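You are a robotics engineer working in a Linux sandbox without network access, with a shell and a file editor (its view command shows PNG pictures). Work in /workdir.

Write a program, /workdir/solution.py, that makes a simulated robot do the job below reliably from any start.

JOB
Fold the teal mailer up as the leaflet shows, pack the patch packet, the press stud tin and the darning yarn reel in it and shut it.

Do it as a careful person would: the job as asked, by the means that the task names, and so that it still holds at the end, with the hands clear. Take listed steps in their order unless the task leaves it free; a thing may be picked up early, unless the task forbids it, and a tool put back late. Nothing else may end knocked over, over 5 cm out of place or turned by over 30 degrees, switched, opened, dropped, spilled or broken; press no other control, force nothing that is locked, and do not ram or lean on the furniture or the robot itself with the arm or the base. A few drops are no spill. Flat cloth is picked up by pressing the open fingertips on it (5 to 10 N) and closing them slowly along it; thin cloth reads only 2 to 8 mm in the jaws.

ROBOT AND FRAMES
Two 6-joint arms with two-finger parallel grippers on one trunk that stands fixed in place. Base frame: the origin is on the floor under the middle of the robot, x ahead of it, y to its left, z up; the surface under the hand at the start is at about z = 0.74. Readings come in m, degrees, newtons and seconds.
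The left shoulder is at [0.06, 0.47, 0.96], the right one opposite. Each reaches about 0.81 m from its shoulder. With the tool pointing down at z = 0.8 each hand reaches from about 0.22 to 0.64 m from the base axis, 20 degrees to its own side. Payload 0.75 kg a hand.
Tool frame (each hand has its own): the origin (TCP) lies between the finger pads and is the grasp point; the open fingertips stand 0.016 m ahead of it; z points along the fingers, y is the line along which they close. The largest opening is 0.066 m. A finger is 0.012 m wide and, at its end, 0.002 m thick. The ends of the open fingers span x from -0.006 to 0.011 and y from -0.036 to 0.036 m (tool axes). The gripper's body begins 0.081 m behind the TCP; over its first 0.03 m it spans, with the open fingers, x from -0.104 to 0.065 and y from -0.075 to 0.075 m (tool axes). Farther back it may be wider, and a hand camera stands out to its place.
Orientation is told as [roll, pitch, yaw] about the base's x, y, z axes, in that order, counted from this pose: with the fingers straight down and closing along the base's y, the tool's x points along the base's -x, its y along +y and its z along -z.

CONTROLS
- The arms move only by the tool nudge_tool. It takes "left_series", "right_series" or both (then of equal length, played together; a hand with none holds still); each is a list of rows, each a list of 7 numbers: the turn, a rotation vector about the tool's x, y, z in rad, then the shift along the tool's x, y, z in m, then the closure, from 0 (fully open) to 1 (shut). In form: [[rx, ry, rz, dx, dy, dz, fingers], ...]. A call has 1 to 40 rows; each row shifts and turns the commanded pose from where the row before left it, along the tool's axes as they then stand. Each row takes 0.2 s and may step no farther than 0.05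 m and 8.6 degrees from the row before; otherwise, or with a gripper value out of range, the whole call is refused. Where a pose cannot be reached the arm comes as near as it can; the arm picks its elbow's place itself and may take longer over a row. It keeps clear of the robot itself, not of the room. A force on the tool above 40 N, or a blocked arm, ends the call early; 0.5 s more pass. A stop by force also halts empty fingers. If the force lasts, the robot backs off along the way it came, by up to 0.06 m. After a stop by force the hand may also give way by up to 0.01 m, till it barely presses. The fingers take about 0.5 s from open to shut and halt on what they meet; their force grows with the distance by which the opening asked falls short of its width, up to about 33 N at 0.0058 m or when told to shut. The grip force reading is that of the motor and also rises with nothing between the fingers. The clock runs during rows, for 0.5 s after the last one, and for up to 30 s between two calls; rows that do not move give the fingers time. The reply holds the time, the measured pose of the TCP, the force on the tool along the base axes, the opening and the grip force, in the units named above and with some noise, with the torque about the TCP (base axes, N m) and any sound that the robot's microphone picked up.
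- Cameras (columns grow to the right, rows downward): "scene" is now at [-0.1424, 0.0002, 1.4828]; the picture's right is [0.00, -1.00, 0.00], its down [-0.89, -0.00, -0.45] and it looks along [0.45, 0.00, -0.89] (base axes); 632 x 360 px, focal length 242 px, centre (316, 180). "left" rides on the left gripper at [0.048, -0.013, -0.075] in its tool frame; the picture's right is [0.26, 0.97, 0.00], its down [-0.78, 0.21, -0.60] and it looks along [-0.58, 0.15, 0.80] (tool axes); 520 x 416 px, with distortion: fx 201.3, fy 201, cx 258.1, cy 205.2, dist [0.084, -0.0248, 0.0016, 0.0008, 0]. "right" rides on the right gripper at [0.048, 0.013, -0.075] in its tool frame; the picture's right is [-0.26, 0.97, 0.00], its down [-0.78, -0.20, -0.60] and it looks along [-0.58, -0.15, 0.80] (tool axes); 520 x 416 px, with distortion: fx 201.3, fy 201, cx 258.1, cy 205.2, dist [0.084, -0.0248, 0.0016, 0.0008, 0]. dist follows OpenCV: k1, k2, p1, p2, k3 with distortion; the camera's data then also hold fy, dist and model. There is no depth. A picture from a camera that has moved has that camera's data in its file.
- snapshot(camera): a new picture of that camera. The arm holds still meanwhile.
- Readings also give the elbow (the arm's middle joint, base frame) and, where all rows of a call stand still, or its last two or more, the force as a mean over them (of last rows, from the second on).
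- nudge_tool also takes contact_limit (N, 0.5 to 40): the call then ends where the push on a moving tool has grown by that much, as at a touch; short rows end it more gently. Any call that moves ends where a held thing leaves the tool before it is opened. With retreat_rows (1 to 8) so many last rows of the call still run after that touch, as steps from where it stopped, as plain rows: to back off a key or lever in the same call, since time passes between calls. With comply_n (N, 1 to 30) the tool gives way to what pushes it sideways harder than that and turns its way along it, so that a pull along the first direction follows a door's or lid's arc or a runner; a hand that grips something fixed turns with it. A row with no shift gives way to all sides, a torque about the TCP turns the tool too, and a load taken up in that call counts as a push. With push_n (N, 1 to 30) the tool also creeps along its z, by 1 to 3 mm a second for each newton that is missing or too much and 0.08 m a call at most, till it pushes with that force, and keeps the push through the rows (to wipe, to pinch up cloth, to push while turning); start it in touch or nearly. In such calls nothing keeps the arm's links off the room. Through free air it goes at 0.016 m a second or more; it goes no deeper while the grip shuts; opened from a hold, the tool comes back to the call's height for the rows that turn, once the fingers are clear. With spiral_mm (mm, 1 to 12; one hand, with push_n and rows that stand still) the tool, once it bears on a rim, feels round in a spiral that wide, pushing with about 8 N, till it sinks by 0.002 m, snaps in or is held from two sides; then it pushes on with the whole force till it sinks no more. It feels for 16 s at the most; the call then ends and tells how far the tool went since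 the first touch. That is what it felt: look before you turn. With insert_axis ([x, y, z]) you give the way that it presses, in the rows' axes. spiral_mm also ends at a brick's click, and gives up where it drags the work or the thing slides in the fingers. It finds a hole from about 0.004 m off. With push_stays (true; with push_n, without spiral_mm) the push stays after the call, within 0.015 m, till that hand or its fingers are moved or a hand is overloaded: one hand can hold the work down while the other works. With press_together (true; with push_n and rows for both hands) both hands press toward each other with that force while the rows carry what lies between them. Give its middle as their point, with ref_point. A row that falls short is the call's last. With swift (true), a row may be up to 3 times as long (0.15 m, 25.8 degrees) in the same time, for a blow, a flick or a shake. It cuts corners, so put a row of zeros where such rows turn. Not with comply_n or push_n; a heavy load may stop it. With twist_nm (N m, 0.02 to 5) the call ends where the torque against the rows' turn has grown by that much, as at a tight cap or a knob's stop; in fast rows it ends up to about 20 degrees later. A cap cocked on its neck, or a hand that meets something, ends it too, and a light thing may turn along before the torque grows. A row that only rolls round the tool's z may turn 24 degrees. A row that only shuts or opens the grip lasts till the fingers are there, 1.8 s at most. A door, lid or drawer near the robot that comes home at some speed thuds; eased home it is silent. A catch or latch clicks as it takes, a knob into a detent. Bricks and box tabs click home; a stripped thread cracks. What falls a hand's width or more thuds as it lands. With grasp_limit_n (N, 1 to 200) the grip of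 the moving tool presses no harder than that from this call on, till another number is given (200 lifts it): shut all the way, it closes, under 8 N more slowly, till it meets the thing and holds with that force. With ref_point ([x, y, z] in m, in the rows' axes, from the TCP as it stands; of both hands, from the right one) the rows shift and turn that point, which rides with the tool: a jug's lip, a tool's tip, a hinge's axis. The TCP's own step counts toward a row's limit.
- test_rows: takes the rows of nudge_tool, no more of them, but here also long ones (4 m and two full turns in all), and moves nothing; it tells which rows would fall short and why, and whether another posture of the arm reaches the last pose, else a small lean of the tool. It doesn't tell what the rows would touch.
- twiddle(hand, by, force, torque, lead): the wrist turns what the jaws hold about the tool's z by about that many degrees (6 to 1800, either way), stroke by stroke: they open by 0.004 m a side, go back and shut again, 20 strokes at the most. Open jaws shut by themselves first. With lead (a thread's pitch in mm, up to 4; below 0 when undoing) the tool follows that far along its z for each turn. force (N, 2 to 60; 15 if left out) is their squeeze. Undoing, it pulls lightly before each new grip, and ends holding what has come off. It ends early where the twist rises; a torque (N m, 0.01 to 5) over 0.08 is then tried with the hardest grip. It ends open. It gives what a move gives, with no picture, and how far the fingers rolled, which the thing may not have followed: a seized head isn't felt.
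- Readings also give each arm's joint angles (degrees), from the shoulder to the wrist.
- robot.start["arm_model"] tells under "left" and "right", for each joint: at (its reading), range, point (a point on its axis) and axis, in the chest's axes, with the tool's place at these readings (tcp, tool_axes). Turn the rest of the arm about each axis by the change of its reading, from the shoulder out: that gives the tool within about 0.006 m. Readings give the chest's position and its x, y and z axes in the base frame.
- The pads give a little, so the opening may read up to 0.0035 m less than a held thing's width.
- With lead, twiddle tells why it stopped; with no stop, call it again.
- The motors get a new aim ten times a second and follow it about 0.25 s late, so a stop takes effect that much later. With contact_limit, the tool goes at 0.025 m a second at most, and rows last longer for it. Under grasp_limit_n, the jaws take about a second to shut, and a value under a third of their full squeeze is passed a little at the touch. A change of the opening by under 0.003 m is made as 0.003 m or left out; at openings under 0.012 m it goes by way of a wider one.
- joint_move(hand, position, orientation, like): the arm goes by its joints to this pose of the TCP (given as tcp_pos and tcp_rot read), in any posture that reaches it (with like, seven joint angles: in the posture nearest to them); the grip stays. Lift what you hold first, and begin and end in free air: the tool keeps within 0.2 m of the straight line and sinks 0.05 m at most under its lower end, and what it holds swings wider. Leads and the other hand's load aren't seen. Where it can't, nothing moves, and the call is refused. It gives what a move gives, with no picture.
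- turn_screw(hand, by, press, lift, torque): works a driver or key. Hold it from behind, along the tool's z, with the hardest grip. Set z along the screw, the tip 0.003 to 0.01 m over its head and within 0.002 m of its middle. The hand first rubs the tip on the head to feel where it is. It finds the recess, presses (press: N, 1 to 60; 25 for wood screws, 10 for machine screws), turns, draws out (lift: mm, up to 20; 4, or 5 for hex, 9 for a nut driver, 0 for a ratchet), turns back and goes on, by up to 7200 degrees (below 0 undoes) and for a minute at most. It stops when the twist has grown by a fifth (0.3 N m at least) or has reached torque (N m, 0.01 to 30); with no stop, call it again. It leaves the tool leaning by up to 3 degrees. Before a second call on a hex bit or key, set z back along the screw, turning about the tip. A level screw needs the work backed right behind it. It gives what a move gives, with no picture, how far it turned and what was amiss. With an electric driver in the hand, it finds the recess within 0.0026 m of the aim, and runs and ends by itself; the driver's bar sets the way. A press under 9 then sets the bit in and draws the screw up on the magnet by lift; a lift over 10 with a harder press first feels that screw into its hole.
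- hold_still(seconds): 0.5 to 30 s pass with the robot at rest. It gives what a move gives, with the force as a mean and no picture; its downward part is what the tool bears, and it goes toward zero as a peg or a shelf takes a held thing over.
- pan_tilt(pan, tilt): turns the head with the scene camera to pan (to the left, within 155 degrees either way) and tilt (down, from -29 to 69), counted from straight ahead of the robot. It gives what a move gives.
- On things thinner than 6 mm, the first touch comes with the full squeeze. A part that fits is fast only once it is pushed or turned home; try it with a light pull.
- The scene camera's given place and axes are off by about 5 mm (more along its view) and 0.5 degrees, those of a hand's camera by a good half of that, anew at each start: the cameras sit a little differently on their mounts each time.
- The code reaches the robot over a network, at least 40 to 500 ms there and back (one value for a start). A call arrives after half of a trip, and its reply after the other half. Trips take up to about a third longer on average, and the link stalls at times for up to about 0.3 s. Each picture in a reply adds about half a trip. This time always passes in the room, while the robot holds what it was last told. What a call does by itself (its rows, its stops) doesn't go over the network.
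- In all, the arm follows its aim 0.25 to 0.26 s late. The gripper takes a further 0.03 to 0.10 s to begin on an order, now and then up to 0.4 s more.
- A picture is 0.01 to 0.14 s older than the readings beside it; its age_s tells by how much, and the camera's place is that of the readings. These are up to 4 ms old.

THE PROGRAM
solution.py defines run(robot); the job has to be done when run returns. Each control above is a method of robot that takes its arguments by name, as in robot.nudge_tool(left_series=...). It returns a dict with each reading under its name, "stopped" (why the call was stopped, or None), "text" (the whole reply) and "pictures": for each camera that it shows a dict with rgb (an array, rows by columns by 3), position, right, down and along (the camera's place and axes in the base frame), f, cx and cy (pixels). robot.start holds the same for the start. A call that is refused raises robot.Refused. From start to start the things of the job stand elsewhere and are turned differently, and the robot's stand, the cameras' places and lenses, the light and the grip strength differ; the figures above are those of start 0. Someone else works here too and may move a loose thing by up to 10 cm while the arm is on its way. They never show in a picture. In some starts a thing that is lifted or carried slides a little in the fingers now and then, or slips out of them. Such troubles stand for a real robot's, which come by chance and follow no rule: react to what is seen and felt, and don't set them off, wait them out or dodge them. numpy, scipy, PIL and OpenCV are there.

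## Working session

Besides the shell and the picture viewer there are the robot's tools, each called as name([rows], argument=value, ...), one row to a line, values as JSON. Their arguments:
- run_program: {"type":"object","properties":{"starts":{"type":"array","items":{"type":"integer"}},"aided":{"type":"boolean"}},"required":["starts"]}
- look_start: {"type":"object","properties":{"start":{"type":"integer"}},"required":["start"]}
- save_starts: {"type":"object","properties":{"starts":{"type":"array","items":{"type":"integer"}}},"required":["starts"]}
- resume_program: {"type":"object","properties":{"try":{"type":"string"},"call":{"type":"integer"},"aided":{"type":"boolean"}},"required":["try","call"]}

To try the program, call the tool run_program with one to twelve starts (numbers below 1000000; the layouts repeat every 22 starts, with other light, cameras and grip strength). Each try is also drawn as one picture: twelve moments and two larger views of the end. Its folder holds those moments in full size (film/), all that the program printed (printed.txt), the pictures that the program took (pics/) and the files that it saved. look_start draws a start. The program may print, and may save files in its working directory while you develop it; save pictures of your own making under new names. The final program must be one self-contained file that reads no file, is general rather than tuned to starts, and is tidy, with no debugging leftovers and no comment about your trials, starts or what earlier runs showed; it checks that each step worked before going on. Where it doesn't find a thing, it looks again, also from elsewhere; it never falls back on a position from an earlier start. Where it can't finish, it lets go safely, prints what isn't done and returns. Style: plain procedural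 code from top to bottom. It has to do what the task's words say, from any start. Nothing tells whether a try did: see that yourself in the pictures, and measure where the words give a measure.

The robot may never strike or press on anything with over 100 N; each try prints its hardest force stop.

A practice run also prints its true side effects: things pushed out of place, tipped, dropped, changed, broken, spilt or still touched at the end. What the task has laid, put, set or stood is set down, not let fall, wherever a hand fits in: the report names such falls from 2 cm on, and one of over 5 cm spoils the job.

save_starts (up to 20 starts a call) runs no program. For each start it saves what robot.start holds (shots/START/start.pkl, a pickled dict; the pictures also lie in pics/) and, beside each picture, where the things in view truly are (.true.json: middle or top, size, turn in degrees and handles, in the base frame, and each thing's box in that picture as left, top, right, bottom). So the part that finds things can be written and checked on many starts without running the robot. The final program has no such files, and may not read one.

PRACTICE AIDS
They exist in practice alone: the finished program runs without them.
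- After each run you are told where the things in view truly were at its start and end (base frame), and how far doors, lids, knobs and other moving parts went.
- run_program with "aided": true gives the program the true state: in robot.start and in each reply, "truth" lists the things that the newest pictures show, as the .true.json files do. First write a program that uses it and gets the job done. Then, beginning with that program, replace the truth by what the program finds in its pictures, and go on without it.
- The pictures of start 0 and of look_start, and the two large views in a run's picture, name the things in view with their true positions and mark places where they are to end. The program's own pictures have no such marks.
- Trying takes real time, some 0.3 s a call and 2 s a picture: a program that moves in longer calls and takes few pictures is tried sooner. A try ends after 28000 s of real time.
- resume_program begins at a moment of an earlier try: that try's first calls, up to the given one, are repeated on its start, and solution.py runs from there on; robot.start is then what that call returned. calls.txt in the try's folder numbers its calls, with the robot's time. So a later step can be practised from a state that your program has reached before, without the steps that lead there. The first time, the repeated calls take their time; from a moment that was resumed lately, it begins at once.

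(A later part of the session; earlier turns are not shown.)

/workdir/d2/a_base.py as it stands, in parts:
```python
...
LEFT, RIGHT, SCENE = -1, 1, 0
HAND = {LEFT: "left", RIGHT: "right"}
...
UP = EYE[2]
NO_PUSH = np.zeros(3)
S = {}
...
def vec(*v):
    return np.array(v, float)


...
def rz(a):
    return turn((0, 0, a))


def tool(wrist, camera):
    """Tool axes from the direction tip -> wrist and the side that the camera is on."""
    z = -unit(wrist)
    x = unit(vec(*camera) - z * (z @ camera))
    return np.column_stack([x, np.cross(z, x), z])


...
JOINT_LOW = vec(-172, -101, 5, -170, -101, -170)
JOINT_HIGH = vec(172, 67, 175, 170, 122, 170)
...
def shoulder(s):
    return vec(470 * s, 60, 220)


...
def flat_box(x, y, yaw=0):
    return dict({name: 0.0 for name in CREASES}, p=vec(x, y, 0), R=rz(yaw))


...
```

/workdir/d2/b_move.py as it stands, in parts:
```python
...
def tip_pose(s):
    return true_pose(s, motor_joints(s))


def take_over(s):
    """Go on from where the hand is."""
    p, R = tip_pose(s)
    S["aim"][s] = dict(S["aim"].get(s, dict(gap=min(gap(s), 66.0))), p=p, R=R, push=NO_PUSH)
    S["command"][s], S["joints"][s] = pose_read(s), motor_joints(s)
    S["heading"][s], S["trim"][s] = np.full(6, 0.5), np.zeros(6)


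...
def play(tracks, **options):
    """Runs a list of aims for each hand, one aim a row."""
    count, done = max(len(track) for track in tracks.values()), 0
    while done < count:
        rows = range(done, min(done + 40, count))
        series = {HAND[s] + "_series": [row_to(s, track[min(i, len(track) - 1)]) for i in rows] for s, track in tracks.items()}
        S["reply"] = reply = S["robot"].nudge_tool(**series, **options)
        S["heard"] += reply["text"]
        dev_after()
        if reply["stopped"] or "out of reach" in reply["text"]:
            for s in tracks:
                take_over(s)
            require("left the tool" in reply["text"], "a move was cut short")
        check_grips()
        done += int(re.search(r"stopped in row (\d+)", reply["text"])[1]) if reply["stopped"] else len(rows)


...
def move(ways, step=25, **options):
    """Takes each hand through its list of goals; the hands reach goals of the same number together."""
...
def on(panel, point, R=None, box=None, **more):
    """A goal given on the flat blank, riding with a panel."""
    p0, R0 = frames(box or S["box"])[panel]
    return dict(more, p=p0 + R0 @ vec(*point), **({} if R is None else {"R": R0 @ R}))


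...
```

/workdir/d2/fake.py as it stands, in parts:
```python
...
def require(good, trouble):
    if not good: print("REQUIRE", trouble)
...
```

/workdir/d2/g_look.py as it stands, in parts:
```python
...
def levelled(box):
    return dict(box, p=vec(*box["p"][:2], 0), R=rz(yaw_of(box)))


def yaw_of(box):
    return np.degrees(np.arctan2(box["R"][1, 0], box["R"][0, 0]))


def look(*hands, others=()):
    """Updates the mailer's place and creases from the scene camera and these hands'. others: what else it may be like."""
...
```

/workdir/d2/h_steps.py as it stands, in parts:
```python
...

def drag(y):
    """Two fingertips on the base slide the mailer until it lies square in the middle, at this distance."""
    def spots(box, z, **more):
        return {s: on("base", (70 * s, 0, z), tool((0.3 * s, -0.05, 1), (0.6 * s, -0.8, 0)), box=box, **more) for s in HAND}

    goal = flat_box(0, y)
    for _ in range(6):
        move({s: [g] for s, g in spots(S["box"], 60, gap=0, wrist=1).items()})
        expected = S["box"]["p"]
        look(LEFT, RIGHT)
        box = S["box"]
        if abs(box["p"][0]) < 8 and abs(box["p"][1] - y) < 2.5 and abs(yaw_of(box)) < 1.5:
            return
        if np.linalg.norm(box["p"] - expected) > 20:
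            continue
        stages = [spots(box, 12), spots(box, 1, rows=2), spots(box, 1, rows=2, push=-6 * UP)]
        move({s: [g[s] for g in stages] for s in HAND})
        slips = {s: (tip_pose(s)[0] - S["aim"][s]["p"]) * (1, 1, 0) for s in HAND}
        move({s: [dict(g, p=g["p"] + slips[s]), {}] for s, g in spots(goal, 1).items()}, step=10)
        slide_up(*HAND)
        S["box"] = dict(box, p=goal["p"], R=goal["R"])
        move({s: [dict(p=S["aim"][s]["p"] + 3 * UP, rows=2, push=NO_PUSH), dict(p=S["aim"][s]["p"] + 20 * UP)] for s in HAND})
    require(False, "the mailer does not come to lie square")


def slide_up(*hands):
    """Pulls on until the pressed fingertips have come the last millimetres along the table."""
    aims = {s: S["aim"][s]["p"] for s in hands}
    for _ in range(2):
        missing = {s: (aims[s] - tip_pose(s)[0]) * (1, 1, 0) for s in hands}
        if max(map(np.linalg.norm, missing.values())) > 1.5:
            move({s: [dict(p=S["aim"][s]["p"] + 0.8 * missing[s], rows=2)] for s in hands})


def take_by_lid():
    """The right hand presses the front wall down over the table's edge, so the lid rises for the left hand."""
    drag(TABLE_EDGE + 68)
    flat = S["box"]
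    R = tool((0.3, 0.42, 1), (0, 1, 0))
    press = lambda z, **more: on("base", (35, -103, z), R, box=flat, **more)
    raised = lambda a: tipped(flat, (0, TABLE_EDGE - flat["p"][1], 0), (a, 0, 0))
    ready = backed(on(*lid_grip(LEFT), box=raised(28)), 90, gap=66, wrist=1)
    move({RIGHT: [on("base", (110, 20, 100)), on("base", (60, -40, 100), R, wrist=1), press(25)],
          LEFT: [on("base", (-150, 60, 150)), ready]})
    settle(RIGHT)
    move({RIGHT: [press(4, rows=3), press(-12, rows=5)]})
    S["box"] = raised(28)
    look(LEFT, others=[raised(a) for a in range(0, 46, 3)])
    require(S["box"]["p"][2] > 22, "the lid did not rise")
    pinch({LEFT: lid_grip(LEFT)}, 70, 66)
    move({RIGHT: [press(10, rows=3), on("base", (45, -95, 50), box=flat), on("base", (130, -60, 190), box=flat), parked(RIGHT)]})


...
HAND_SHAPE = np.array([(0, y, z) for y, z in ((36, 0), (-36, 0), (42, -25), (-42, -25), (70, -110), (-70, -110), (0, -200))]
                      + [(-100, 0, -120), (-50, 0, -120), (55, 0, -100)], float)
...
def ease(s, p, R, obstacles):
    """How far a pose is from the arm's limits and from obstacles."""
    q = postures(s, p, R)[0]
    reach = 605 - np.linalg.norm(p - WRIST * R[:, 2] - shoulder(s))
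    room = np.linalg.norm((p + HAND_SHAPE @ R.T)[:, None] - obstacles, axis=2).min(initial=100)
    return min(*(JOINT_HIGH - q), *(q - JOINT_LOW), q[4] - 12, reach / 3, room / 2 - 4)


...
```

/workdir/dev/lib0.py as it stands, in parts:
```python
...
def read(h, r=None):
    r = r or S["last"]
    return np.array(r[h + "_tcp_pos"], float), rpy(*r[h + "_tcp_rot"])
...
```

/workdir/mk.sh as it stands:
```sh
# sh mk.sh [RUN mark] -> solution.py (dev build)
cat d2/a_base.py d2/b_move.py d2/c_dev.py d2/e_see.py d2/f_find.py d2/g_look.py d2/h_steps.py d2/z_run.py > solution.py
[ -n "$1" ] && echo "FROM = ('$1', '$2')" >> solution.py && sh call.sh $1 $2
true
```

run_program(starts=[6,13,4], aided=true)

```text
start 6: the program ran to its end; ended at 132 s after 100 calls; force stops 0; side effects: none; picture: runs/037_start6/film.png
truly, at the start (base frame, m): teal mailer middle [0.371, -0.022, 0.741], turned -92.0 degrees; patch packet middle [0.523, 0.274, 0.749], turned 18.0 degrees; teal mailer inside top [0.375, -0.022, 0.743], turned -92.0 degrees; press stud tin middle [0.378, -0.311, 0.75], turned -125.0 degrees; darning yarn reel middle [0.505, -0.221, 0.755], turned -123.0 degrees; teal mailer right front ear middle [0.286, -0.133, 0.741], turned to -0.0 degrees (shut 90.0, open 0.0); teal mailer right outer wall middle [0.367, -0.144, 0.741], turned to -0.0 degrees (shut 90.0, open 0.0); teal mailer right wall top middle [0.367, -0.176, 0.741], turned to 0.0 degrees (shut 90.0, open 0.0); teal mailer right inner wall middle [0.366, -0.208, 0.741], turned to 0.0 degrees (shut 90.0, open 0.0); teal mailer left outer wall middle [0.375, 0.101, 0.741], turned to -0.0 degrees (shut 90.0, open 0.0); teal mailer left front ear middle [0.293, 0.094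, 0.741], turned to -0.0 degrees (shut 90.0, open 0.0); teal mailer left wall top middle [0.376, 0.133, 0.741], turned to 0.0 degrees (shut 90.0, open 0.0); teal mailer right back ear middle [0.449, -0.138, 0.741], turned to 0.0 degrees (shut 90.0, open 0.0); teal mailer front wall middle [0.288, -0.019, 0.741], turned to 0.0 degrees (shut 90.0, open 0.0); teal mailer left inner wall middle [0.377, 0.165, 0.741], turned to 0.0 degrees (shut 90.0, open 0.0); teal mailer left back ear middle [0.456, 0.09, 0.741], turned to 0.0 degrees (shut 90.0, open 0.0)
truly, at the end (base frame, m): teal mailer middle [0.297, 0.001, 0.742], turned -88.0 degrees; patch packet middle [0.523, 0.274, 0.749], turned 18.0 degrees; teal mailer inside top [0.301, 0.001, 0.743], turned -88.0 degrees; press stud tin middle [0.378, -0.311, 0.75], turned -125.0 degrees; darning yarn reel middle [0.505, -0.221, 0.755], turned -123.0 degrees; teal mailer left outer wall middle [0.293, 0.123, 0.742], turned to 0.0 degrees (shut 90.0, open 0.0); teal mailer right outer wall middle [0.3, -0.122, 0.742], turned to 0.0 degrees (shut 90.0, open 0.0); teal mailer left wall top middle [0.292, 0.156, 0.742], turned to -0.0 degrees (shut 90.0, open 0.0); teal mailer right wall top middle [0.301, -0.154, 0.742], turned to 0.0 degrees (shut 90.0, open 0.0); teal mailer left back ear middle [0.375, 0.117, 0.742], turned to 0.0 degrees (shut 90.0, open 0.0); teal mailer left front ear middle [0.212, 0.112, 0.742], turned to 0.0 degrees (shut 90.0, open 0.0); teal mailer right back ear middle [0.382, -0.11, 0.742], turned to 0.0 degrees (shut 90.0, open 0.0); teal mailer right front ear middle [0.219, -0.115, 0.742], turned to 0.0 degrees (shut 90.0, open 0.0); teal mailer left inner wall middle [0.291, 0.187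, 0.742], turned to -0.0 degrees (shut 90.0, open 0.0); teal mailer back wall middle [0.38, 0.003, 0.742], turned to -0.0 degrees (shut 90.0, open 0.0); teal mailer right inner wall middle [0.302, -0.186, 0.742], turned to -0.0 degrees (shut 90.0, open 0.0)
truly, parts that move: teal mailer right front ear turns from 90 (shut) to 0 (open) degrees: -0 at the start, -0 to -0 on the way, 0 at the end; teal mailer right outer wall turns from 90 (shut) to 0 (open) degrees: -0 at the start, -0 to -0 on the way, 0 at the end; teal mailer right wall top turns from 90 (shut) to 0 (open) degrees: 0 at the start, 0 to 0 on the way, 0 at the end; teal mailer right inner wall turns from 90 (shut) to 0 (open) degrees: 0 at the start, 0 to 0 on the way, -0 at the end; teal mailer left outer wall turns from 90 (shut) to 0 (open) degrees: -0 at the start, -0 to -0 on the way, 0 at the end; teal mailer left front ear turns from 90 (shut) to 0 (open) degrees: -0 at the start, -0 to -0 on the way, 0 at the end; teal mailer left wall top turns from 90 (shut) to 0 (open) degrees: 0 at the start, 0 to 0 on the way, -0 at the end; teal mailer right back ear turns from 90 (shut) to 0 (open) degrees: 0 at the start, 0 to 0 on the way, 0 at the end

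start 13: the program ran to its end; ended at 161 s after 105 calls; force stops 0; side effects: none; picture: runs/037_start13/film.png
truly, at the start (base frame, m): teal mailer middle [0.388, -0.088, 0.741], turned -116.0 degrees; patch packet middle [0.32, 0.172, 0.749], turned -24.0 degrees; teal mailer inside top [0.392, -0.09, 0.743], turned -116.0 degrees; press stud tin middle [0.386, -0.326, 0.75], turned -91.0 degrees; darning yarn reel middle [0.466, -0.327, 0.755], turned -108.0 degrees; teal mailer left front ear middle [0.365, 0.05, 0.741], turned to -0.0 degrees (shut 90.0, open 0.0); teal mailer front wall middle [0.314, -0.051, 0.741], turned to 0.0 degrees (shut 90.0, open 0.0); teal mailer right lid wing middle [0.491, -0.253, 0.741], turned to 0.0 degrees (shut 90.0, open 0.0); teal mailer right back ear middle [0.412, -0.226, 0.741], turned to 0.0 degrees (shut 90.0, open 0.0); teal mailer left outer wall middle [0.442, 0.022, 0.741], turned to -0.0 degrees (shut 90.0, open 0.0); teal mailer right inner wall middle [0.306, -0.255, 0.741], turned to 0.0 degrees (shut 90.0, open 0.0); teal mailer left wall top middle [0.456, 0.051, 0.741], turned to 0.0 degrees (shut 90.0, open 0.0); teal mailer right wall top middle [0.32, -0.227, 0.741], turned to 0.0 degrees (shut 90.0, open 0.0); teal mailer right front ear middle [0.265, -0.154, 0.741], turned to -0.0 degrees (shut 90.0, open 0.0); teal mailer left inner wall middle [0.47, 0.08, 0.741], turned to 0.0 degrees (shut 90.0, open 0.0); teal mailer right outer wall middle [0.334, -0.198, 0.741], turned to -0.0 degrees (shut 90.0, open 0.0)
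truly, at the end (base frame, m): teal mailer middle [0.283, -0.005, 0.742], turned -97.0 degrees; patch packet middle [0.323, 0.315, 0.749], turned -25.0 degrees; teal mailer inside top [0.287, -0.005, 0.743], turned -97.0 degrees; press stud tin middle [0.386, -0.326, 0.75], turned -91.0 degrees; teal mailer left outer wall middle [0.297, 0.117, 0.742], turned to 0.0 degrees (shut 90.0, open 0.0); teal mailer right outer wall middle [0.268, -0.126, 0.742], turned to 0.0 degrees (shut 90.0, open 0.0); teal mailer right back ear middle [0.351, -0.127, 0.742], turned to 0.0 degrees (shut 90.0, open 0.0); teal mailer left wall top middle [0.3, 0.149, 0.742], turned to 0.0 degrees (shut 90.0, open 0.0); teal mailer left back ear middle [0.377, 0.099, 0.742], turned to 0.0 degrees (shut 90.0, open 0.0); teal mailer right wall top middle [0.265, -0.159, 0.742], turned to 0.0 degrees (shut 90.0, open 0.0); teal mailer left front ear middle [0.215, 0.117, 0.742], turned to 0.0 degrees (shut 90.0, open 0.0); teal mailer back wall middle [0.365, -0.014, 0.741], turned to -0.0 degrees (shut 90.0, open 0.0); teal mailer left inner wall middle [0.304, 0.181, 0.742], turned to -0.0 degrees (shut 90.0, open 0.0); teal mailer right front ear middle [0.188, -0.108, 0.742], turned to 0.0 degrees (shut 90.0, open 0.0); teal mailer right inner wall middle [0.261, -0.19, 0.742], turned to -0.0 degrees (shut 90.0, open 0.0); teal mailer front wall middle [0.2, 0.005, 0.742], turned to 0.0 degrees (shut 90.0, open 0.0)
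truly, parts that move: teal mailer left front ear turns from 90 (shut) to 0 (open) degrees: -0 at the start, -0 to -0 on the way, 0 at the end; teal mailer front wall turns from 90 (shut) to 0 (open) degrees: 0 at the start, 0 to 0 on the way, 0 at the end; teal mailer right lid wing turns from 90 (shut) to 0 (open) degrees: 0 at the start, 0 to 0 on the way, 0 at the end; teal mailer right back ear turns from 90 (shut) to 0 (open) degrees: 0 at the start, 0 to 0 on the way, 0 at the end; teal mailer left outer wall turns from 90 (shut) to 0 (open) degrees: -0 at the start, -0 to -0 on the way, 0 at the end; teal mailer right inner wall turns from 90 (shut) to 0 (open) degrees: 0 at the start, 0 to 0 on the way, -0 at the end; teal mailer left wall top turns from 90 (shut) to 0 (open) degrees: 0 at the start, 0 to 0 on the way, 0 at the end; teal mailer right wall top turns from 90 (shut) to 0 (open) degrees: 0 at the start, 0 to 0 on the way, 0 at the end

start 4: the program ran to its end; ended at 103 s after 60 calls; force stops 0; side effects: none; picture: runs/037_start4/film.png
truly, at the start (base frame, m): teal mailer middle [0.355, -0.039, 0.741], turned -57.0 degrees; patch packet middle [0.396, 0.232, 0.749], turned -19.0 degrees; teal mailer inside top [0.359, -0.037, 0.743], turned -57.0 degrees; press stud tin middle [0.302, -0.26, 0.75], turned -53.0 degrees; darning yarn reel middle [0.446, -0.346, 0.755], turned -65.0 degrees; teal mailer right inner wall middle [0.457, -0.196, 0.741], turned to 0.0 degrees (shut 90.0, open 0.0); teal mailer right front ear middle [0.349, -0.179, 0.741], turned to -0.0 degrees (shut 90.0, open 0.0); teal mailer right wall top middle [0.44, -0.169, 0.741], turned to 0.0 degrees (shut 90.0, open 0.0); teal mailer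 right outer wall middle [0.422, -0.142, 0.741], turned to -0.0 degrees (shut 90.0, open 0.0); teal mailer left outer wall middle [0.289, 0.063, 0.741], turned to -0.0 degrees (shut 90.0, open 0.0); teal mailer left wall top middle [0.271, 0.09, 0.741], turned to 0.0 degrees (shut 90.0, open 0.0); teal mailer right back ear middle [0.486, -0.09, 0.741], turned to 0.0 degrees (shut 90.0, open 0.0); teal mailer left inner wall middle [0.254, 0.117, 0.741], turned to 0.0 degrees (shut 90.0, open 0.0); teal mailer left front ear middle [0.225, 0.011, 0.741], turned to -0.0 degrees (shut 90.0, open 0.0); teal mailer left back ear middle [0.362, 0.1, 0.741], turned to 0.0 degrees (shut 90.0, open 0.0); teal mailer front wall middle [0.286, -0.085, 0.741], turned to 0.0 degrees (shut 90.0, open 0.0)
truly, at the end (base frame, m): teal mailer middle [0.355, -0.039, 0.741], turned -57.0 degrees; patch packet middle [0.393, 0.317, 0.749], turned -20.0 degrees; teal mailer inside top [0.359, -0.037, 0.743], turned -57.0 degrees; press stud tin middle [0.302, -0.26, 0.75], turned -53.0 degrees; darning yarn reel middle [0.446, -0.346, 0.755], turned -65.0 degrees; teal mailer right front ear middle [0.349, -0.179, 0.741], turned to -0.0 degrees (shut 90.0, open 0.0); teal mailer right wall top middle [0.44, -0.169, 0.741], turned to 0.0 degrees (shut 90.0, open 0.0); teal mailer right outer wall middle [0.422, -0.142, 0.741], turned to -0.0 degrees (shut 90.0, open 0.0); teal mailer right inner wall middle [0.457, -0.196, 0.741], turned to 0.0 degrees (shut 90.0, open 0.0); teal mailer front wall middle [0.286, -0.085, 0.741], turned to 0.0 degrees (shut 90.0, open 0.0); teal mailer right back ear middle [0.486, -0.09, 0.741], turned to 0.0 degrees (shut 90.0, open 0.0); teal mailer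 left front ear middle [0.225, 0.011, 0.741], turned to -0.0 degrees (shut 90.0, open 0.0); teal mailer back wall middle [0.425, 0.006, 0.741], turned to -0.0 degrees (shut 90.0, open 0.0); teal mailer left lid wing middle [0.438, 0.137, 0.741], turned to 0.0 degrees (shut 90.0, open 0.0); teal mailer left inner wall middle [0.254, 0.117, 0.741], turned to 0.0 degrees (shut 90.0, open 0.0); teal mailer left outer wall middle [0.289, 0.063, 0.741], turned to -0.0 degrees (shut 90.0, open 0.0)
truly, parts that move: teal mailer right inner wall turns from 90 (shut) to 0 (open) degrees: 0 at the start, 0 to 0 on the way, 0 at the end; teal mailer right front ear turns from 90 (shut) to 0 (open) degrees: -0 at the start, -0 to -0 on the way, -0 at the end; teal mailer right wall top turns from 90 (shut) to 0 (open) degrees: 0 at the start, 0 to 0 on the way, 0 at the end; teal mailer right outer wall turns from 90 (shut) to 0 (open) degrees: -0 at the start, -0 to -0 on the way, -0 at the end; teal mailer left outer wall turns from 90 (shut) to 0 (open) degrees: -0 at the start, -0 to -0 on the way, -0 at the end; teal mailer left wall top turns from 90 (shut) to 0 (open) degrees: 0 at the start, 0 to 0 on the way, 0 at the end; teal mailer right back ear turns from 90 (shut) to 0 (open) degrees: 0 at the start, 0 to 0 on the way, 0 at the end; teal mailer left inner wall turns from 90 (shut) to 0 (open) degrees: 0 at the start, 0 to 0 on the way, 0 at the end
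```

```bash
cd /workdir; for s in 6 13 4; do echo "--- $s"; cut -c1-210 runs/037_start$s/out.txt | grep -v ITEM.*t\ [0-9]\\.; done
```

```text
--- 6
cal support [ 99.  99.  99.  96.  94.  99.  95.  98.  96. 100.  98.  98.  96.  96.  98.  95.  99.  95. 100. 100.] droop {-1: [0.05, 0.39, 0.09, 0.21, 0.07, -0.07], 1: [0.07, 0.42, 0.09, 0.11, 0.02, 0.02]}
   true [ 21.7 371.2  -0.4] -1.7 gauge [-0.2 -1.5  0.4] -0.07
== MARK cal t 72.7
   . find patch packet 0 0.91 [-275.  521.    0.] 109
   . find press stud tin 0 0.67 [310. 375.   0.] 0
   . find darning yarn reel 0 0.84 [220. 502.   0.] 0
== MARK room t 72.7
#1 drag t79 p [ 21.4 369.5  -0.4] r [ 0.  -0.  -1.8]  ERR [0.  0.1 0.4] [-0.  0.  0.]  n 346
#2 drag t89 p [  4.  304.7   0.6] r [0.  0.  4.6]  ERR [ 0.2  0.  -0.6] [-0. -0. -0.]  n 288
#3 drag t98 p [ -0.8 294.8   0.6] r [0.  0.  2.9]  ERR [ 0.2  0.  -0.7] [-0.1 -0.   0. ]  n 260
#4 drag t106 p [ -0.5 295.9   0.6] r [ 0.  -0.   2.5]  ERR [ 0.   0.1 -0.6] [-0.1 -0.  -0. ]  n 261
#5 drag t115 p [ -0.9 295.8   0.6] r [0.  0.  2.3]  ERR [ 0.1  0.3 -0.7] [-0.1 -0.  -0.1]  n 267
#6 drag t123 p [ -0.7 296.3   0.6] r [-0.   0.   2.1]  ERR [ 0.2 -0.  -0.7] [-0.1 -0.  -0. ]  n 267
TROUBLE lid the mailer does not come to lie square
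#7 (run) t131 p [ -1.1 295.2   0.6] r [ 0.  -0.   1.6]  
== MARK trouble t 131.4
--- 13
cal support [ 98.  98.  99.  96.  98.  96.  94. 100.  97. 100.  98.  97. 100.  97.  99.  99. 100.  98. 100.  98.] droop {-1: [0.01, 0.32, 0.13, 0.34, 0.1, -0.1], 1: [0.01, 0.72, -0.13, -0.59, 0.06, 0.27]}
   true [ 87.8 388.2  -0.4] -26.1 gauge [-6.8  2.1  0.4] 0.33
== MARK cal t 78.2
   . find patch packet 0 0.91 [-179.  321.    0.] 66
   . find press stud tin 0 0.77 [319. 389.   0.] 0
   . find darning yarn reel 0 0.84 [318. 469.   0.] 0
   . find patch packet 0 0.91 [-179.  321.    0.] 66
   . find patch packet -1 0.9 [-178.  321.    0.] 66
   . patch packet gap 42.8 yaw 156.0
#1 (pick_up) t94 p [ 81.1 390.3  -0.4] r [  0.   -0.  -25.8]  
   ITEM patch packet [-321.4  321.7   12. ] -25.0 1 t 98.1
#2 (set_down) t98 p [ 81.1 390.2  -0.4] r [  0.   -0.  -25.7]  
== MARK room t 102.0
   ITEM patch packet [-321.4  322.7    9. ] -25.0 0 t 106.0
#3 drag t106 p [ 81.1 390.3  -0.4] r [ -0.    0.  -25.7]  ERR [0.2 0.1 0.5] [-0.1  0.1  0. ]  n 372
#4 drag t118 p [ 16.7 306.2   0.6] r [ -0.    0.  -10.7]  ERR [ 0.2 -0.3 -0.5] [-0.1  0.1 -0. ]  n 309
#5 drag t121 p [ 16.7 306.2   0.6] r [ -0.   -0.  -10.7]  ERR [ 0.3 -0.  -0.6] [-0.1  0.  -0.1]  n 266
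#6 drag t131 p [  4.  285.9   0.6] r [ 0.  -0.  -6.9]  ERR [ 0.1  0.1 -0.7] [-0.1  0.   0.1]  n 259
#7 drag t141 p [ -0.6 283.    0.6] r [ 0.  -0.  -6.6]  ERR [ 0.4  0.  -0.6] [-0.1 -0.  -0.1]  n 255
#8 drag t151 p [ -2.5 282.9   0.6] r [ 0.  -0.  -6.6]  ERR [ 0.4 -0.1 -0.6] [-0.1  0.   0.1]  n 248
TROUBLE lid the mailer does not come to lie square
#9 (run) t160 p [ -1.5 284.2   0.6] r [-0.1  0.  -6.3]  
== MARK trouble t 160.9
--- 4
cal support [ 98.  97.  99.  94.  94.  99. 100.  99.  98.  97.  98.  99.  98.  96.  97.  99.  97.  99. 100.  98.] droop {-1: [0.01, 0.41, 0.03, 0.38, 0.09, -0.16], 1: [0.01, 0.63, -0.08, -0.27, 0.08, 0.14]}
   true [ 39.5 355.5  -0.4] 33.0 gauge [-2.6 -3.2  0.4] 0.08
== MARK cal t 73.7
   . find patch packet 0 0.91 [-235.  393.    0.] 71
   . find press stud tin 0 0.79 [258. 299.   0.] 0
   . find darning yarn reel 0 0.84 [342. 443.   0.] 0
   . find patch packet 0 0.91 [-235.  394.    0.] 71
   . find patch packet -1 0.9 [-234.  394.    0.] 71
   . patch packet gap 43.0 yaw 161.0
#1 (pick_up) t87 p [ 36.9 352.2  -0.4] r [ 0.   0.  33.1]  
   ITEM patch packet [-320.7  388.3   11. ] -20.0 0 t 91.0
#2 (set_down) t91 p [ 36.9 352.3  -0.4] r [ 0.   0.  33.1]  
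   . find press stud tin 0 0.79 [258. 299.   0.] 0
   . find press stud tin 1 0.77 [257. 299.   0.] 0
   >> right hand out of reach, approached as far as the arm can: row 4 (row 4: the arm would meet the robot's body; short by 0.011 m and 1.0 degrees)
TROUBLE room a move was cut short
#3 (run) t102 p [ 36.8 352.3  -0.4] r [ 0.   0.  33.1]  
== MARK trouble t 102.9
```

```bash
cd /workdir && python3 - <<'E'
p='/workdir/d2/h_steps.py'; s=open(p).read()
old=s[s.index('def drag(y):'):s.index('def take_by_lid')]
new='''def drag(y):
    """Two fingertips on the base slide the mailer until it lies square in the middle, at this distance."""
    def spots(box, z, **more):
        return {s: on("base", (70 * s, 0, z), tool((0.3 * s, -0.05, 1), (0.6 * s, -0.8, 0)), box=box, **more) for s in HAND}

    def missing():
        return {s: spots(flat_box(0, y), 0)[s]["p"] - spots(levelled(S["box"]), 0)[s]["p"] for s in HAND}

    def there(within):
        return all(abs(way[0]) < 3 * within and abs(way[1]) < within for way in missing().values())

    for _ in range(5):
        if S["hold"] or not there(4):
            move({s: [goal] for s, goal in spots(S["box"], 50, gap=0, wrist=1).items()})
        expected = S["box"]["p"]
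        look(LEFT, RIGHT)
        if there(4):
            return
        if np.linalg.norm(S["box"]["p"] - expected) < 20:
            stages = [spots(S["box"], 12), spots(S["box"], 1, rows=2), spots(S["box"], 1, rows=2, push=-5 * UP)]
            move({s: [stage[s] for stage in stages] for s in HAND})
            for _ in range(6):
                ways, before = missing(), S["box"]
                move({s: [dict(p=S["aim"][s]["p"] + ways[s]), {}] for s in HAND}, step=10)
                S["box"] = dict(before, p=(before["p"] + 3 * vec(0, y, 0)) / 4, R=rz(yaw_of(before) / 4))
                look(LEFT, RIGHT)
                if there(2) or any(np.linalg.norm(tip_pose(s)[0] - spots(S["box"], 1)[s]["p"]) > 35 for s in HAND):
                    break
            move({s: [dict(p=tip_pose(s)[0] + 4 * UP, rows=2, push=NO_PUSH), dict(p=tip_pose(s)[0] + 50 * UP)] for s in HAND})
    require(False, "the mailer does not come to lie square")


'''
new=new.replace('''        if S["hold"] or not there(4):
            move({s''','''        move({s''')
s=s.replace(old,new)
s=s.replace('''    room = np.linalg.norm((p + HAND_SHAPE @ R.T)[:, None] - obstacles, axis=2).min(initial=100)
    return min(*(JOINT_HIGH - q), *(q - JOINT_LOW), q[4] - 12, reach / 3, room / 2 - 4)''','''    hand = p + HAND_SHAPE @ R.T
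    room = np.linalg.norm(hand[:, None] - obstacles, axis=2).min(initial=100)
    off_robot = min(np.maximum(hand[:, 1] - 205, hand[:, 2] - 135).min(), np.linalg.norm((hand - shoulder(s))[:, :2], axis=1).min() - 150)
    return min(*(JOINT_HIGH - q), *(q - JOINT_LOW), q[4] - 12, reach / 3, room / 2 - 4, off_robot / 2)''')
open(p,'w').write(s)
p='/workdir/d2/b_move.py'; s=open(p).read()
s=s.replace('''            for s in tracks:
                take_over(s)
            require("left the tool" in reply["text"], "a move was cut short")''','''            short = max(np.linalg.norm(tip_pose(s)[0] - S["aim"][s]["p"]) for s in tracks)
            for s in tracks:
                take_over(s)
            require("left the tool" in reply["text"] if reply["stopped"] else short < 15, "a move was cut short")''')
open(p,'w').write(s)
E
sh mk.sh; OMP_NUM_THREADS=1 python3 d2/fake.py | grep -v find; sh mk.sh 037_start13 room
```

```text
164 out.txt
   . patch packet gap 42.7 yaw 159.0
   . press stud tin gap 46.7 yaw -75.0
REQUIRE the mailer does not come to lie square
   . patch packet gap 42.7 yaw 161.0
   . press stud tin gap 46.7 yaw -75.0
   . darning yarn reel gap 32.7 yaw -15.0
#106 press_lid t456 p [  1.3 323.4   0.5] r [ 0.5 -1.7  7.1] front=78 back=89 lid=90 tuck=90 Lwing=90 Rwing=90 ERR [-0.9  0.2 -0.4] [-0.5  1.5  0.9]  n 167
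== MARK shut t 456.2000000000011
55
```

```bash
cd /workdir && sh mk.sh && cat > sum.sh <<'E'
# sh sum.sh RUN [from-mark] [width] : compact log of all starts of a run
for d in runs/$1*; do echo "--- $d"; awk -v m="MARK $2 " 'BEGIN{on=(m=="MARK  ")} on{print} index($0,m){on=1}' $d/out.txt | grep -v -e '^cal support' -e ' \. find' -e 'stops so far' -e 'ITEM.*t [0-9]\.' | sed 's/\[ */[/g; s/\. / /g; s/\.\]/]/g; s/-0\([] ]\)/0\1/g; s/  */ /g' | cut -c1-${3:-200}; done
E
```

```text
(no output)
```

run_program(starts=[6,13,4], aided=true)

```text
start 6: the program ran to its end; ended at 231 s after 167 calls; force stops 1, the hardest at 40 N; side effects: mk box front is still touched; mk box right front ear is still touched; picture: runs/038_start6/film.png
truly, at the start (base frame, m): teal mailer middle [0.371, -0.022, 0.741], turned -92.0 degrees; patch packet middle [0.523, 0.274, 0.749], turned 18.0 degrees; teal mailer inside top [0.375, -0.022, 0.743], turned -92.0 degrees; press stud tin middle [0.378, -0.311, 0.75], turned -125.0 degrees; darning yarn reel middle [0.505, -0.221, 0.755], turned -123.0 degrees; teal mailer right front ear middle [0.286, -0.133, 0.741], turned to -0.0 degrees (shut 90.0, open 0.0); teal mailer right outer wall middle [0.367, -0.144, 0.741], turned to -0.0 degrees (shut 90.0, open 0.0); teal mailer right wall top middle [0.367, -0.176, 0.741], turned to 0.0 degrees (shut 90.0, open 0.0); teal mailer right inner wall middle [0.366, -0.208, 0.741], turned to 0.0 degrees (shut 90.0, open 0.0); teal mailer left outer wall middle [0.375, 0.101, 0.741], turned to -0.0 degrees (shut 90.0, open 0.0); teal mailer left front ear middle [0.293, 0.094, 0.741], turned to -0.0 degrees (shut 90.0, open 0.0); teal mailer left wall top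 middle [0.376, 0.133, 0.741], turned to 0.0 degrees (shut 90.0, open 0.0); teal mailer right back ear middle [0.449, -0.138, 0.741], turned to 0.0 degrees (shut 90.0, open 0.0); teal mailer front wall middle [0.288, -0.019, 0.741], turned to 0.0 degrees (shut 90.0, open 0.0); teal mailer left inner wall middle [0.377, 0.165, 0.741], turned to 0.0 degrees (shut 90.0, open 0.0); teal mailer left back ear middle [0.456, 0.09, 0.741], turned to 0.0 degrees (shut 90.0, open 0.0)
truly, at the end (base frame, m): teal mailer middle [0.391, 0.014, 0.742], turned -88.0 degrees; teal mailer inside top [0.395, 0.014, 0.743], turned -88.0 degrees; press stud tin middle [0.378, -0.311, 0.75], turned -125.0 degrees; teal mailer right front ear middle [0.357, -0.095, 0.769], turned to 43.2 degrees (shut 90.0, open 0.0); teal mailer front wall middle [0.338, 0.012, 0.77], turned to 90.6 degrees (shut 90.0, open 0.0); teal mailer right outer wall middle [0.395, -0.109, 0.742], turned to 0.3 degrees (shut 90.0, open 0.0); teal mailer left front ear middle [0.359, 0.101, 0.769], turned to 92.8 degrees (shut 90.0, open 0.0); teal mailer right wall top middle [0.396, -0.141, 0.742], turned to 0.6 degrees (shut 90.0, open 0.0); teal mailer right back ear middle [0.43, -0.074, 0.773], turned to 92.4 degrees (shut 90.0, open 0.0); teal mailer right inner wall middle [0.397, -0.173, 0.743], turned to 0.3 degrees (shut 90.0, open 0.0); teal mailer left back ear middle [0.424, 0.105, 0.773], turned to 89.4 degrees (shut 90.0, open 0.0); teal mailer left outer wall middle [0.387, 0.136, 0.742], turned to 0.0 degrees (shut 90.0, open 0.0); teal mailer right lid wing middle [0.459, -0.087, 0.852], turned to 0.0 degrees (shut 90.0, open 0.0); teal mailer back wall middle [0.451, 0.016, 0.77], turned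 to 79.5 degrees (shut 90.0, open 0.0); teal mailer left wall top middle [0.386, 0.169, 0.742], turned to 0.0 degrees (shut 90.0, open 0.0); teal mailer lid middle [0.456, 0.016, 0.851], turned to 10.6 degrees (shut 90.0, open 0.0)
truly, parts that move: teal mailer right front ear turns from 90 (shut) to 0 (open) degrees: -0 at the start, -1.6 to 43.2 on the way, 43.2 at the end; teal mailer right outer wall turns from 90 (shut) to 0 (open) degrees: -0 at the start, -0.9 to 2.6 on the way, 0.3 at the end; teal mailer right wall top turns from 90 (shut) to 0 (open) degrees: 0 at the start, 0 to 0.6 on the way, 0.6 at the end; teal mailer right inner wall turns from 90 (shut) to 0 (open) degrees: 0 at the start, 0 to 0.4 on the way, 0.3 at the end; teal mailer left outer wall turns from 90 (shut) to 0 (open) degrees: -0 at the start, -0.9 to 0.1 on the way, 0 at the end; teal mailer left front ear turns from 90 (shut) to 0 (open) degrees: -0 at the start, -0 to 161.7 on the way, 92.8 at the end; teal mailer left wall top turns from 90 (shut) to 0 (open) degrees: 0 at the start, 0 to 0.1 on the way, 0 at the end; teal mailer right back ear turns from 90 (shut) to 0 (open) degrees: 0 at the start, -1.3 to 160.2 on the way, 92.4 at the end

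start 13: the program ran to its end; ended at 172 s after 126 calls; force stops 0; side effects: none; picture: runs/038_start13/film.png
truly, at the start (base frame, m): teal mailer middle [0.388, -0.088, 0.741], turned -116.0 degrees; patch packet middle [0.32, 0.172, 0.749], turned -24.0 degrees; teal mailer inside top [0.392, -0.09, 0.743], turned -116.0 degrees; press stud tin middle [0.386, -0.326, 0.75], turned -91.0 degrees; darning yarn reel middle [0.466, -0.327, 0.755], turned -108.0 degrees; teal mailer left front ear middle [0.365, 0.05, 0.741], turned to -0.0 degrees (shut 90.0, open 0.0); teal mailer front wall middle [0.314, -0.051, 0.741], turned to 0.0 degrees (shut 90.0, open 0.0); teal mailer right lid wing middle [0.491, -0.253, 0.741], turned to 0.0 degrees (shut 90.0, open 0.0); teal mailer right back ear middle [0.412, -0.226, 0.741], turned to 0.0 degrees (shut 90.0, open 0.0); teal mailer left outer wall middle [0.442, 0.022, 0.741], turned to -0.0 degrees (shut 90.0, open 0.0); teal mailer right inner wall middle [0.306, -0.255, 0.741], turned to 0.0 degrees (shut 90.0, open 0.0); teal mailer left wall top middle [0.456, 0.051, 0.741], turned to 0.0 degrees (shut 90.0, open 0.0); teal mailer right wall top middle [0.32, -0.227, 0.741], turned to 0.0 degrees (shut 90.0, open 0.0); teal mailer right front ear middle [0.265, -0.154, 0.741], turned to -0.0 degrees (shut 90.0, open 0.0); teal mailer left inner wall middle [0.47, 0.08, 0.741], turned to 0.0 degrees (shut 90.0, open 0.0); teal mailer right outer wall middle [0.334, -0.198, 0.741], turned to -0.0 degrees (shut 90.0, open 0.0)
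truly, at the end (base frame, m): teal mailer middle [0.28, -0.005, 0.742], turned -98.0 degrees; patch packet middle [0.326, 0.312, 0.749], turned -24.0 degrees; teal mailer inside top [0.284, -0.006, 0.743], turned -98.0 degrees; press stud tin middle [0.386, -0.326, 0.75], turned -91.0 degrees; darning yarn reel middle [0.466, -0.327, 0.755], turned -108.0 degrees; teal mailer left outer wall middle [0.298, 0.116, 0.742], turned to 0.0 degrees (shut 90.0, open 0.0); teal mailer right back ear middle [0.345, -0.129, 0.742], turned to 0.0 degrees (shut 90.0, open 0.0); teal mailer left wall top middle [0.302, 0.148, 0.742], turned to -0.0 degrees (shut 90.0, open 0.0); teal mailer right outer wall middle [0.263, -0.126, 0.742], turned to 0.0 degrees (shut 90.0, open 0.0); teal mailer left back ear middle [0.377, 0.096, 0.742], turned to 0.0 degrees (shut 90.0, open 0.0); teal mailer back wall middle [0.362, -0.017, 0.742], turned to -0.0 degrees (shut 90.0, open 0.0); teal mailer left front ear middle [0.215, 0.119, 0.742], turned to 0.0 degrees (shut 90.0, open 0.0); teal mailer right wall top middle [0.258, -0.158, 0.742], turned to 0.0 degrees (shut 90.0, open 0.0); teal mailer left inner wall middle [0.307, 0.18, 0.742], turned to -0.0 degrees (shut 90.0, open 0.0); teal mailer front wall middle [0.198, 0.007, 0.742], turned to 0.0 degrees (shut 90.0, open 0.0); teal mailer right lid wing middle [0.429, -0.131, 0.742], turned to 0.0 degrees (shut 90.0, open 0.0)
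truly, parts that move: teal mailer left front ear turns from 90 (shut) to 0 (open) degrees: -0 at the start, -0 to -0 on the way, 0 at the end; teal mailer front wall turns from 90 (shut) to 0 (open) degrees: 0 at the start, 0 to 0 on the way, 0 at the end; teal mailer right lid wing turns from 90 (shut) to 0 (open) degrees: 0 at the start, 0 to 0 on the way, 0 at the end; teal mailer right back ear turns from 90 (shut) to 0 (open) degrees: 0 at the start, 0 to 0 on the way, 0 at the end; teal mailer left outer wall turns from 90 (shut) to 0 (open) degrees: -0 at the start, -0 to -0 on the way, 0 at the end; teal mailer right inner wall turns from 90 (shut) to 0 (open) degrees: 0 at the start, 0 to 0 on the way, -0 at the end; teal mailer left wall top turns from 90 (shut) to 0 (open) degrees: 0 at the start, 0 to 0 on the way, -0 at the end; teal mailer right wall top turns from 90 (shut) to 0 (open) degrees: 0 at the start, 0 to 0 on the way, 0 at the end

start 4: the program ran to its end; ended at 167 s after 120 calls; force stops 0; side effects: none; picture: runs/038_start4/film.png
truly, at the start (base frame, m): teal mailer middle [0.355, -0.039, 0.741], turned -57.0 degrees; patch packet middle [0.396, 0.232, 0.749], turned -19.0 degrees; teal mailer inside top [0.359, -0.037, 0.743], turned -57.0 degrees; press stud tin middle [0.302, -0.26, 0.75], turned -53.0 degrees; darning yarn reel middle [0.446, -0.346, 0.755], turned -65.0 degrees; teal mailer right inner wall middle [0.457, -0.196, 0.741], turned to 0.0 degrees (shut 90.0, open 0.0); teal mailer right front ear middle [0.349, -0.179, 0.741], turned to -0.0 degrees (shut 90.0, open 0.0); teal mailer right wall top middle [0.44, -0.169, 0.741], turned to 0.0 degrees (shut 90.0, open 0.0); teal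 mailer right outer wall middle [0.422, -0.142, 0.741], turned to -0.0 degrees (shut 90.0, open 0.0); teal mailer left outer wall middle [0.289, 0.063, 0.741], turned to -0.0 degrees (shut 90.0, open 0.0); teal mailer left wall top middle [0.271, 0.09, 0.741], turned to 0.0 degrees (shut 90.0, open 0.0); teal mailer right back ear middle [0.486, -0.09, 0.741], turned to 0.0 degrees (shut 90.0, open 0.0); teal mailer left inner wall middle [0.254, 0.117, 0.741], turned to 0.0 degrees (shut 90.0, open 0.0); teal mailer left front ear middle [0.225, 0.011, 0.741], turned to -0.0 degrees (shut 90.0, open 0.0); teal mailer left back ear middle [0.362, 0.1, 0.741], turned to 0.0 degrees (shut 90.0, open 0.0); teal mailer front wall middle [0.286, -0.085, 0.741], turned to 0.0 degrees (shut 90.0, open 0.0)
truly, at the end (base frame, m): teal mailer middle [0.312, 0.001, 0.742], turned -75.0 degrees; patch packet middle [0.393, 0.319, 0.749], turned -19.0 degrees; teal mailer inside top [0.315, 0.002, 0.743], turned -75.0 degrees; press stud tin middle [0.31, -0.306, 0.75], turned -53.0 degrees; darning yarn reel middle [0.446, -0.346, 0.755], turned -65.0 degrees; teal mailer left outer wall middle [0.28, 0.119, 0.742], turned to 0.0 degrees (shut 90.0, open 0.0); teal mailer right front ear middle [0.263, -0.13, 0.742], turned to 0.0 degrees (shut 90.0, open 0.0); teal mailer left wall top middle [0.271, 0.15, 0.742], turned to -0.0 degrees (shut 90.0, open 0.0); teal mailer left back ear middle [0.361, 0.132, 0.742], turned to 0.0 degrees (shut 90.0, open 0.0); teal mailer right outer wall middle [0.344, -0.117, 0.742], turned to 0.0 degrees (shut 90.0, open 0.0); teal mailer front wall middle [0.232, -0.021, 0.742], turned to 0.0 degrees (shut 90.0, open 0.0); teal mailer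 left front ear middle [0.203, 0.089, 0.742], turned to 0.0 degrees (shut 90.0, open 0.0); teal mailer back wall middle [0.392, 0.023, 0.742], turned to -0.0 degrees (shut 90.0, open 0.0); teal mailer right wall top middle [0.352, -0.149, 0.742], turned to 0.0 degrees (shut 90.0, open 0.0); teal mailer left inner wall middle [0.263, 0.181, 0.742], turned to -0.0 degrees (shut 90.0, open 0.0); teal mailer right inner wall middle [0.36, -0.179, 0.742], turned to -0.0 degrees (shut 90.0, open 0.0)
truly, parts that move: teal mailer right inner wall turns from 90 (shut) to 0 (open) degrees: 0 at the start, 0 to 0 on the way, -0 at the end; teal mailer right front ear turns from 90 (shut) to 0 (open) degrees: -0 at the start, -0 to -0 on the way, 0 at the end; teal mailer right wall top turns from 90 (shut) to 0 (open) degrees: 0 at the start, 0 to 0 on the way, 0 at the end; teal mailer right outer wall turns from 90 (shut) to 0 (open) degrees: -0 at the start, -0 to -0 on the way, 0 at the end; teal mailer left outer wall turns from 90 (shut) to 0 (open) degrees: -0 at the start, -0 to -0 on the way, 0 at the end; teal mailer left wall top turns from 90 (shut) to 0 (open) degrees: 0 at the start, 0 to 0 on the way, -0 at the end; teal mailer right back ear turns from 90 (shut) to 0 (open) degrees: 0 at the start, 0 to 0 on the way, 0 at the end; teal mailer left inner wall turns from 90 (shut) to 0 (open) degrees: 0 at the start, 0 to 0 on the way, -0 at the end
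```

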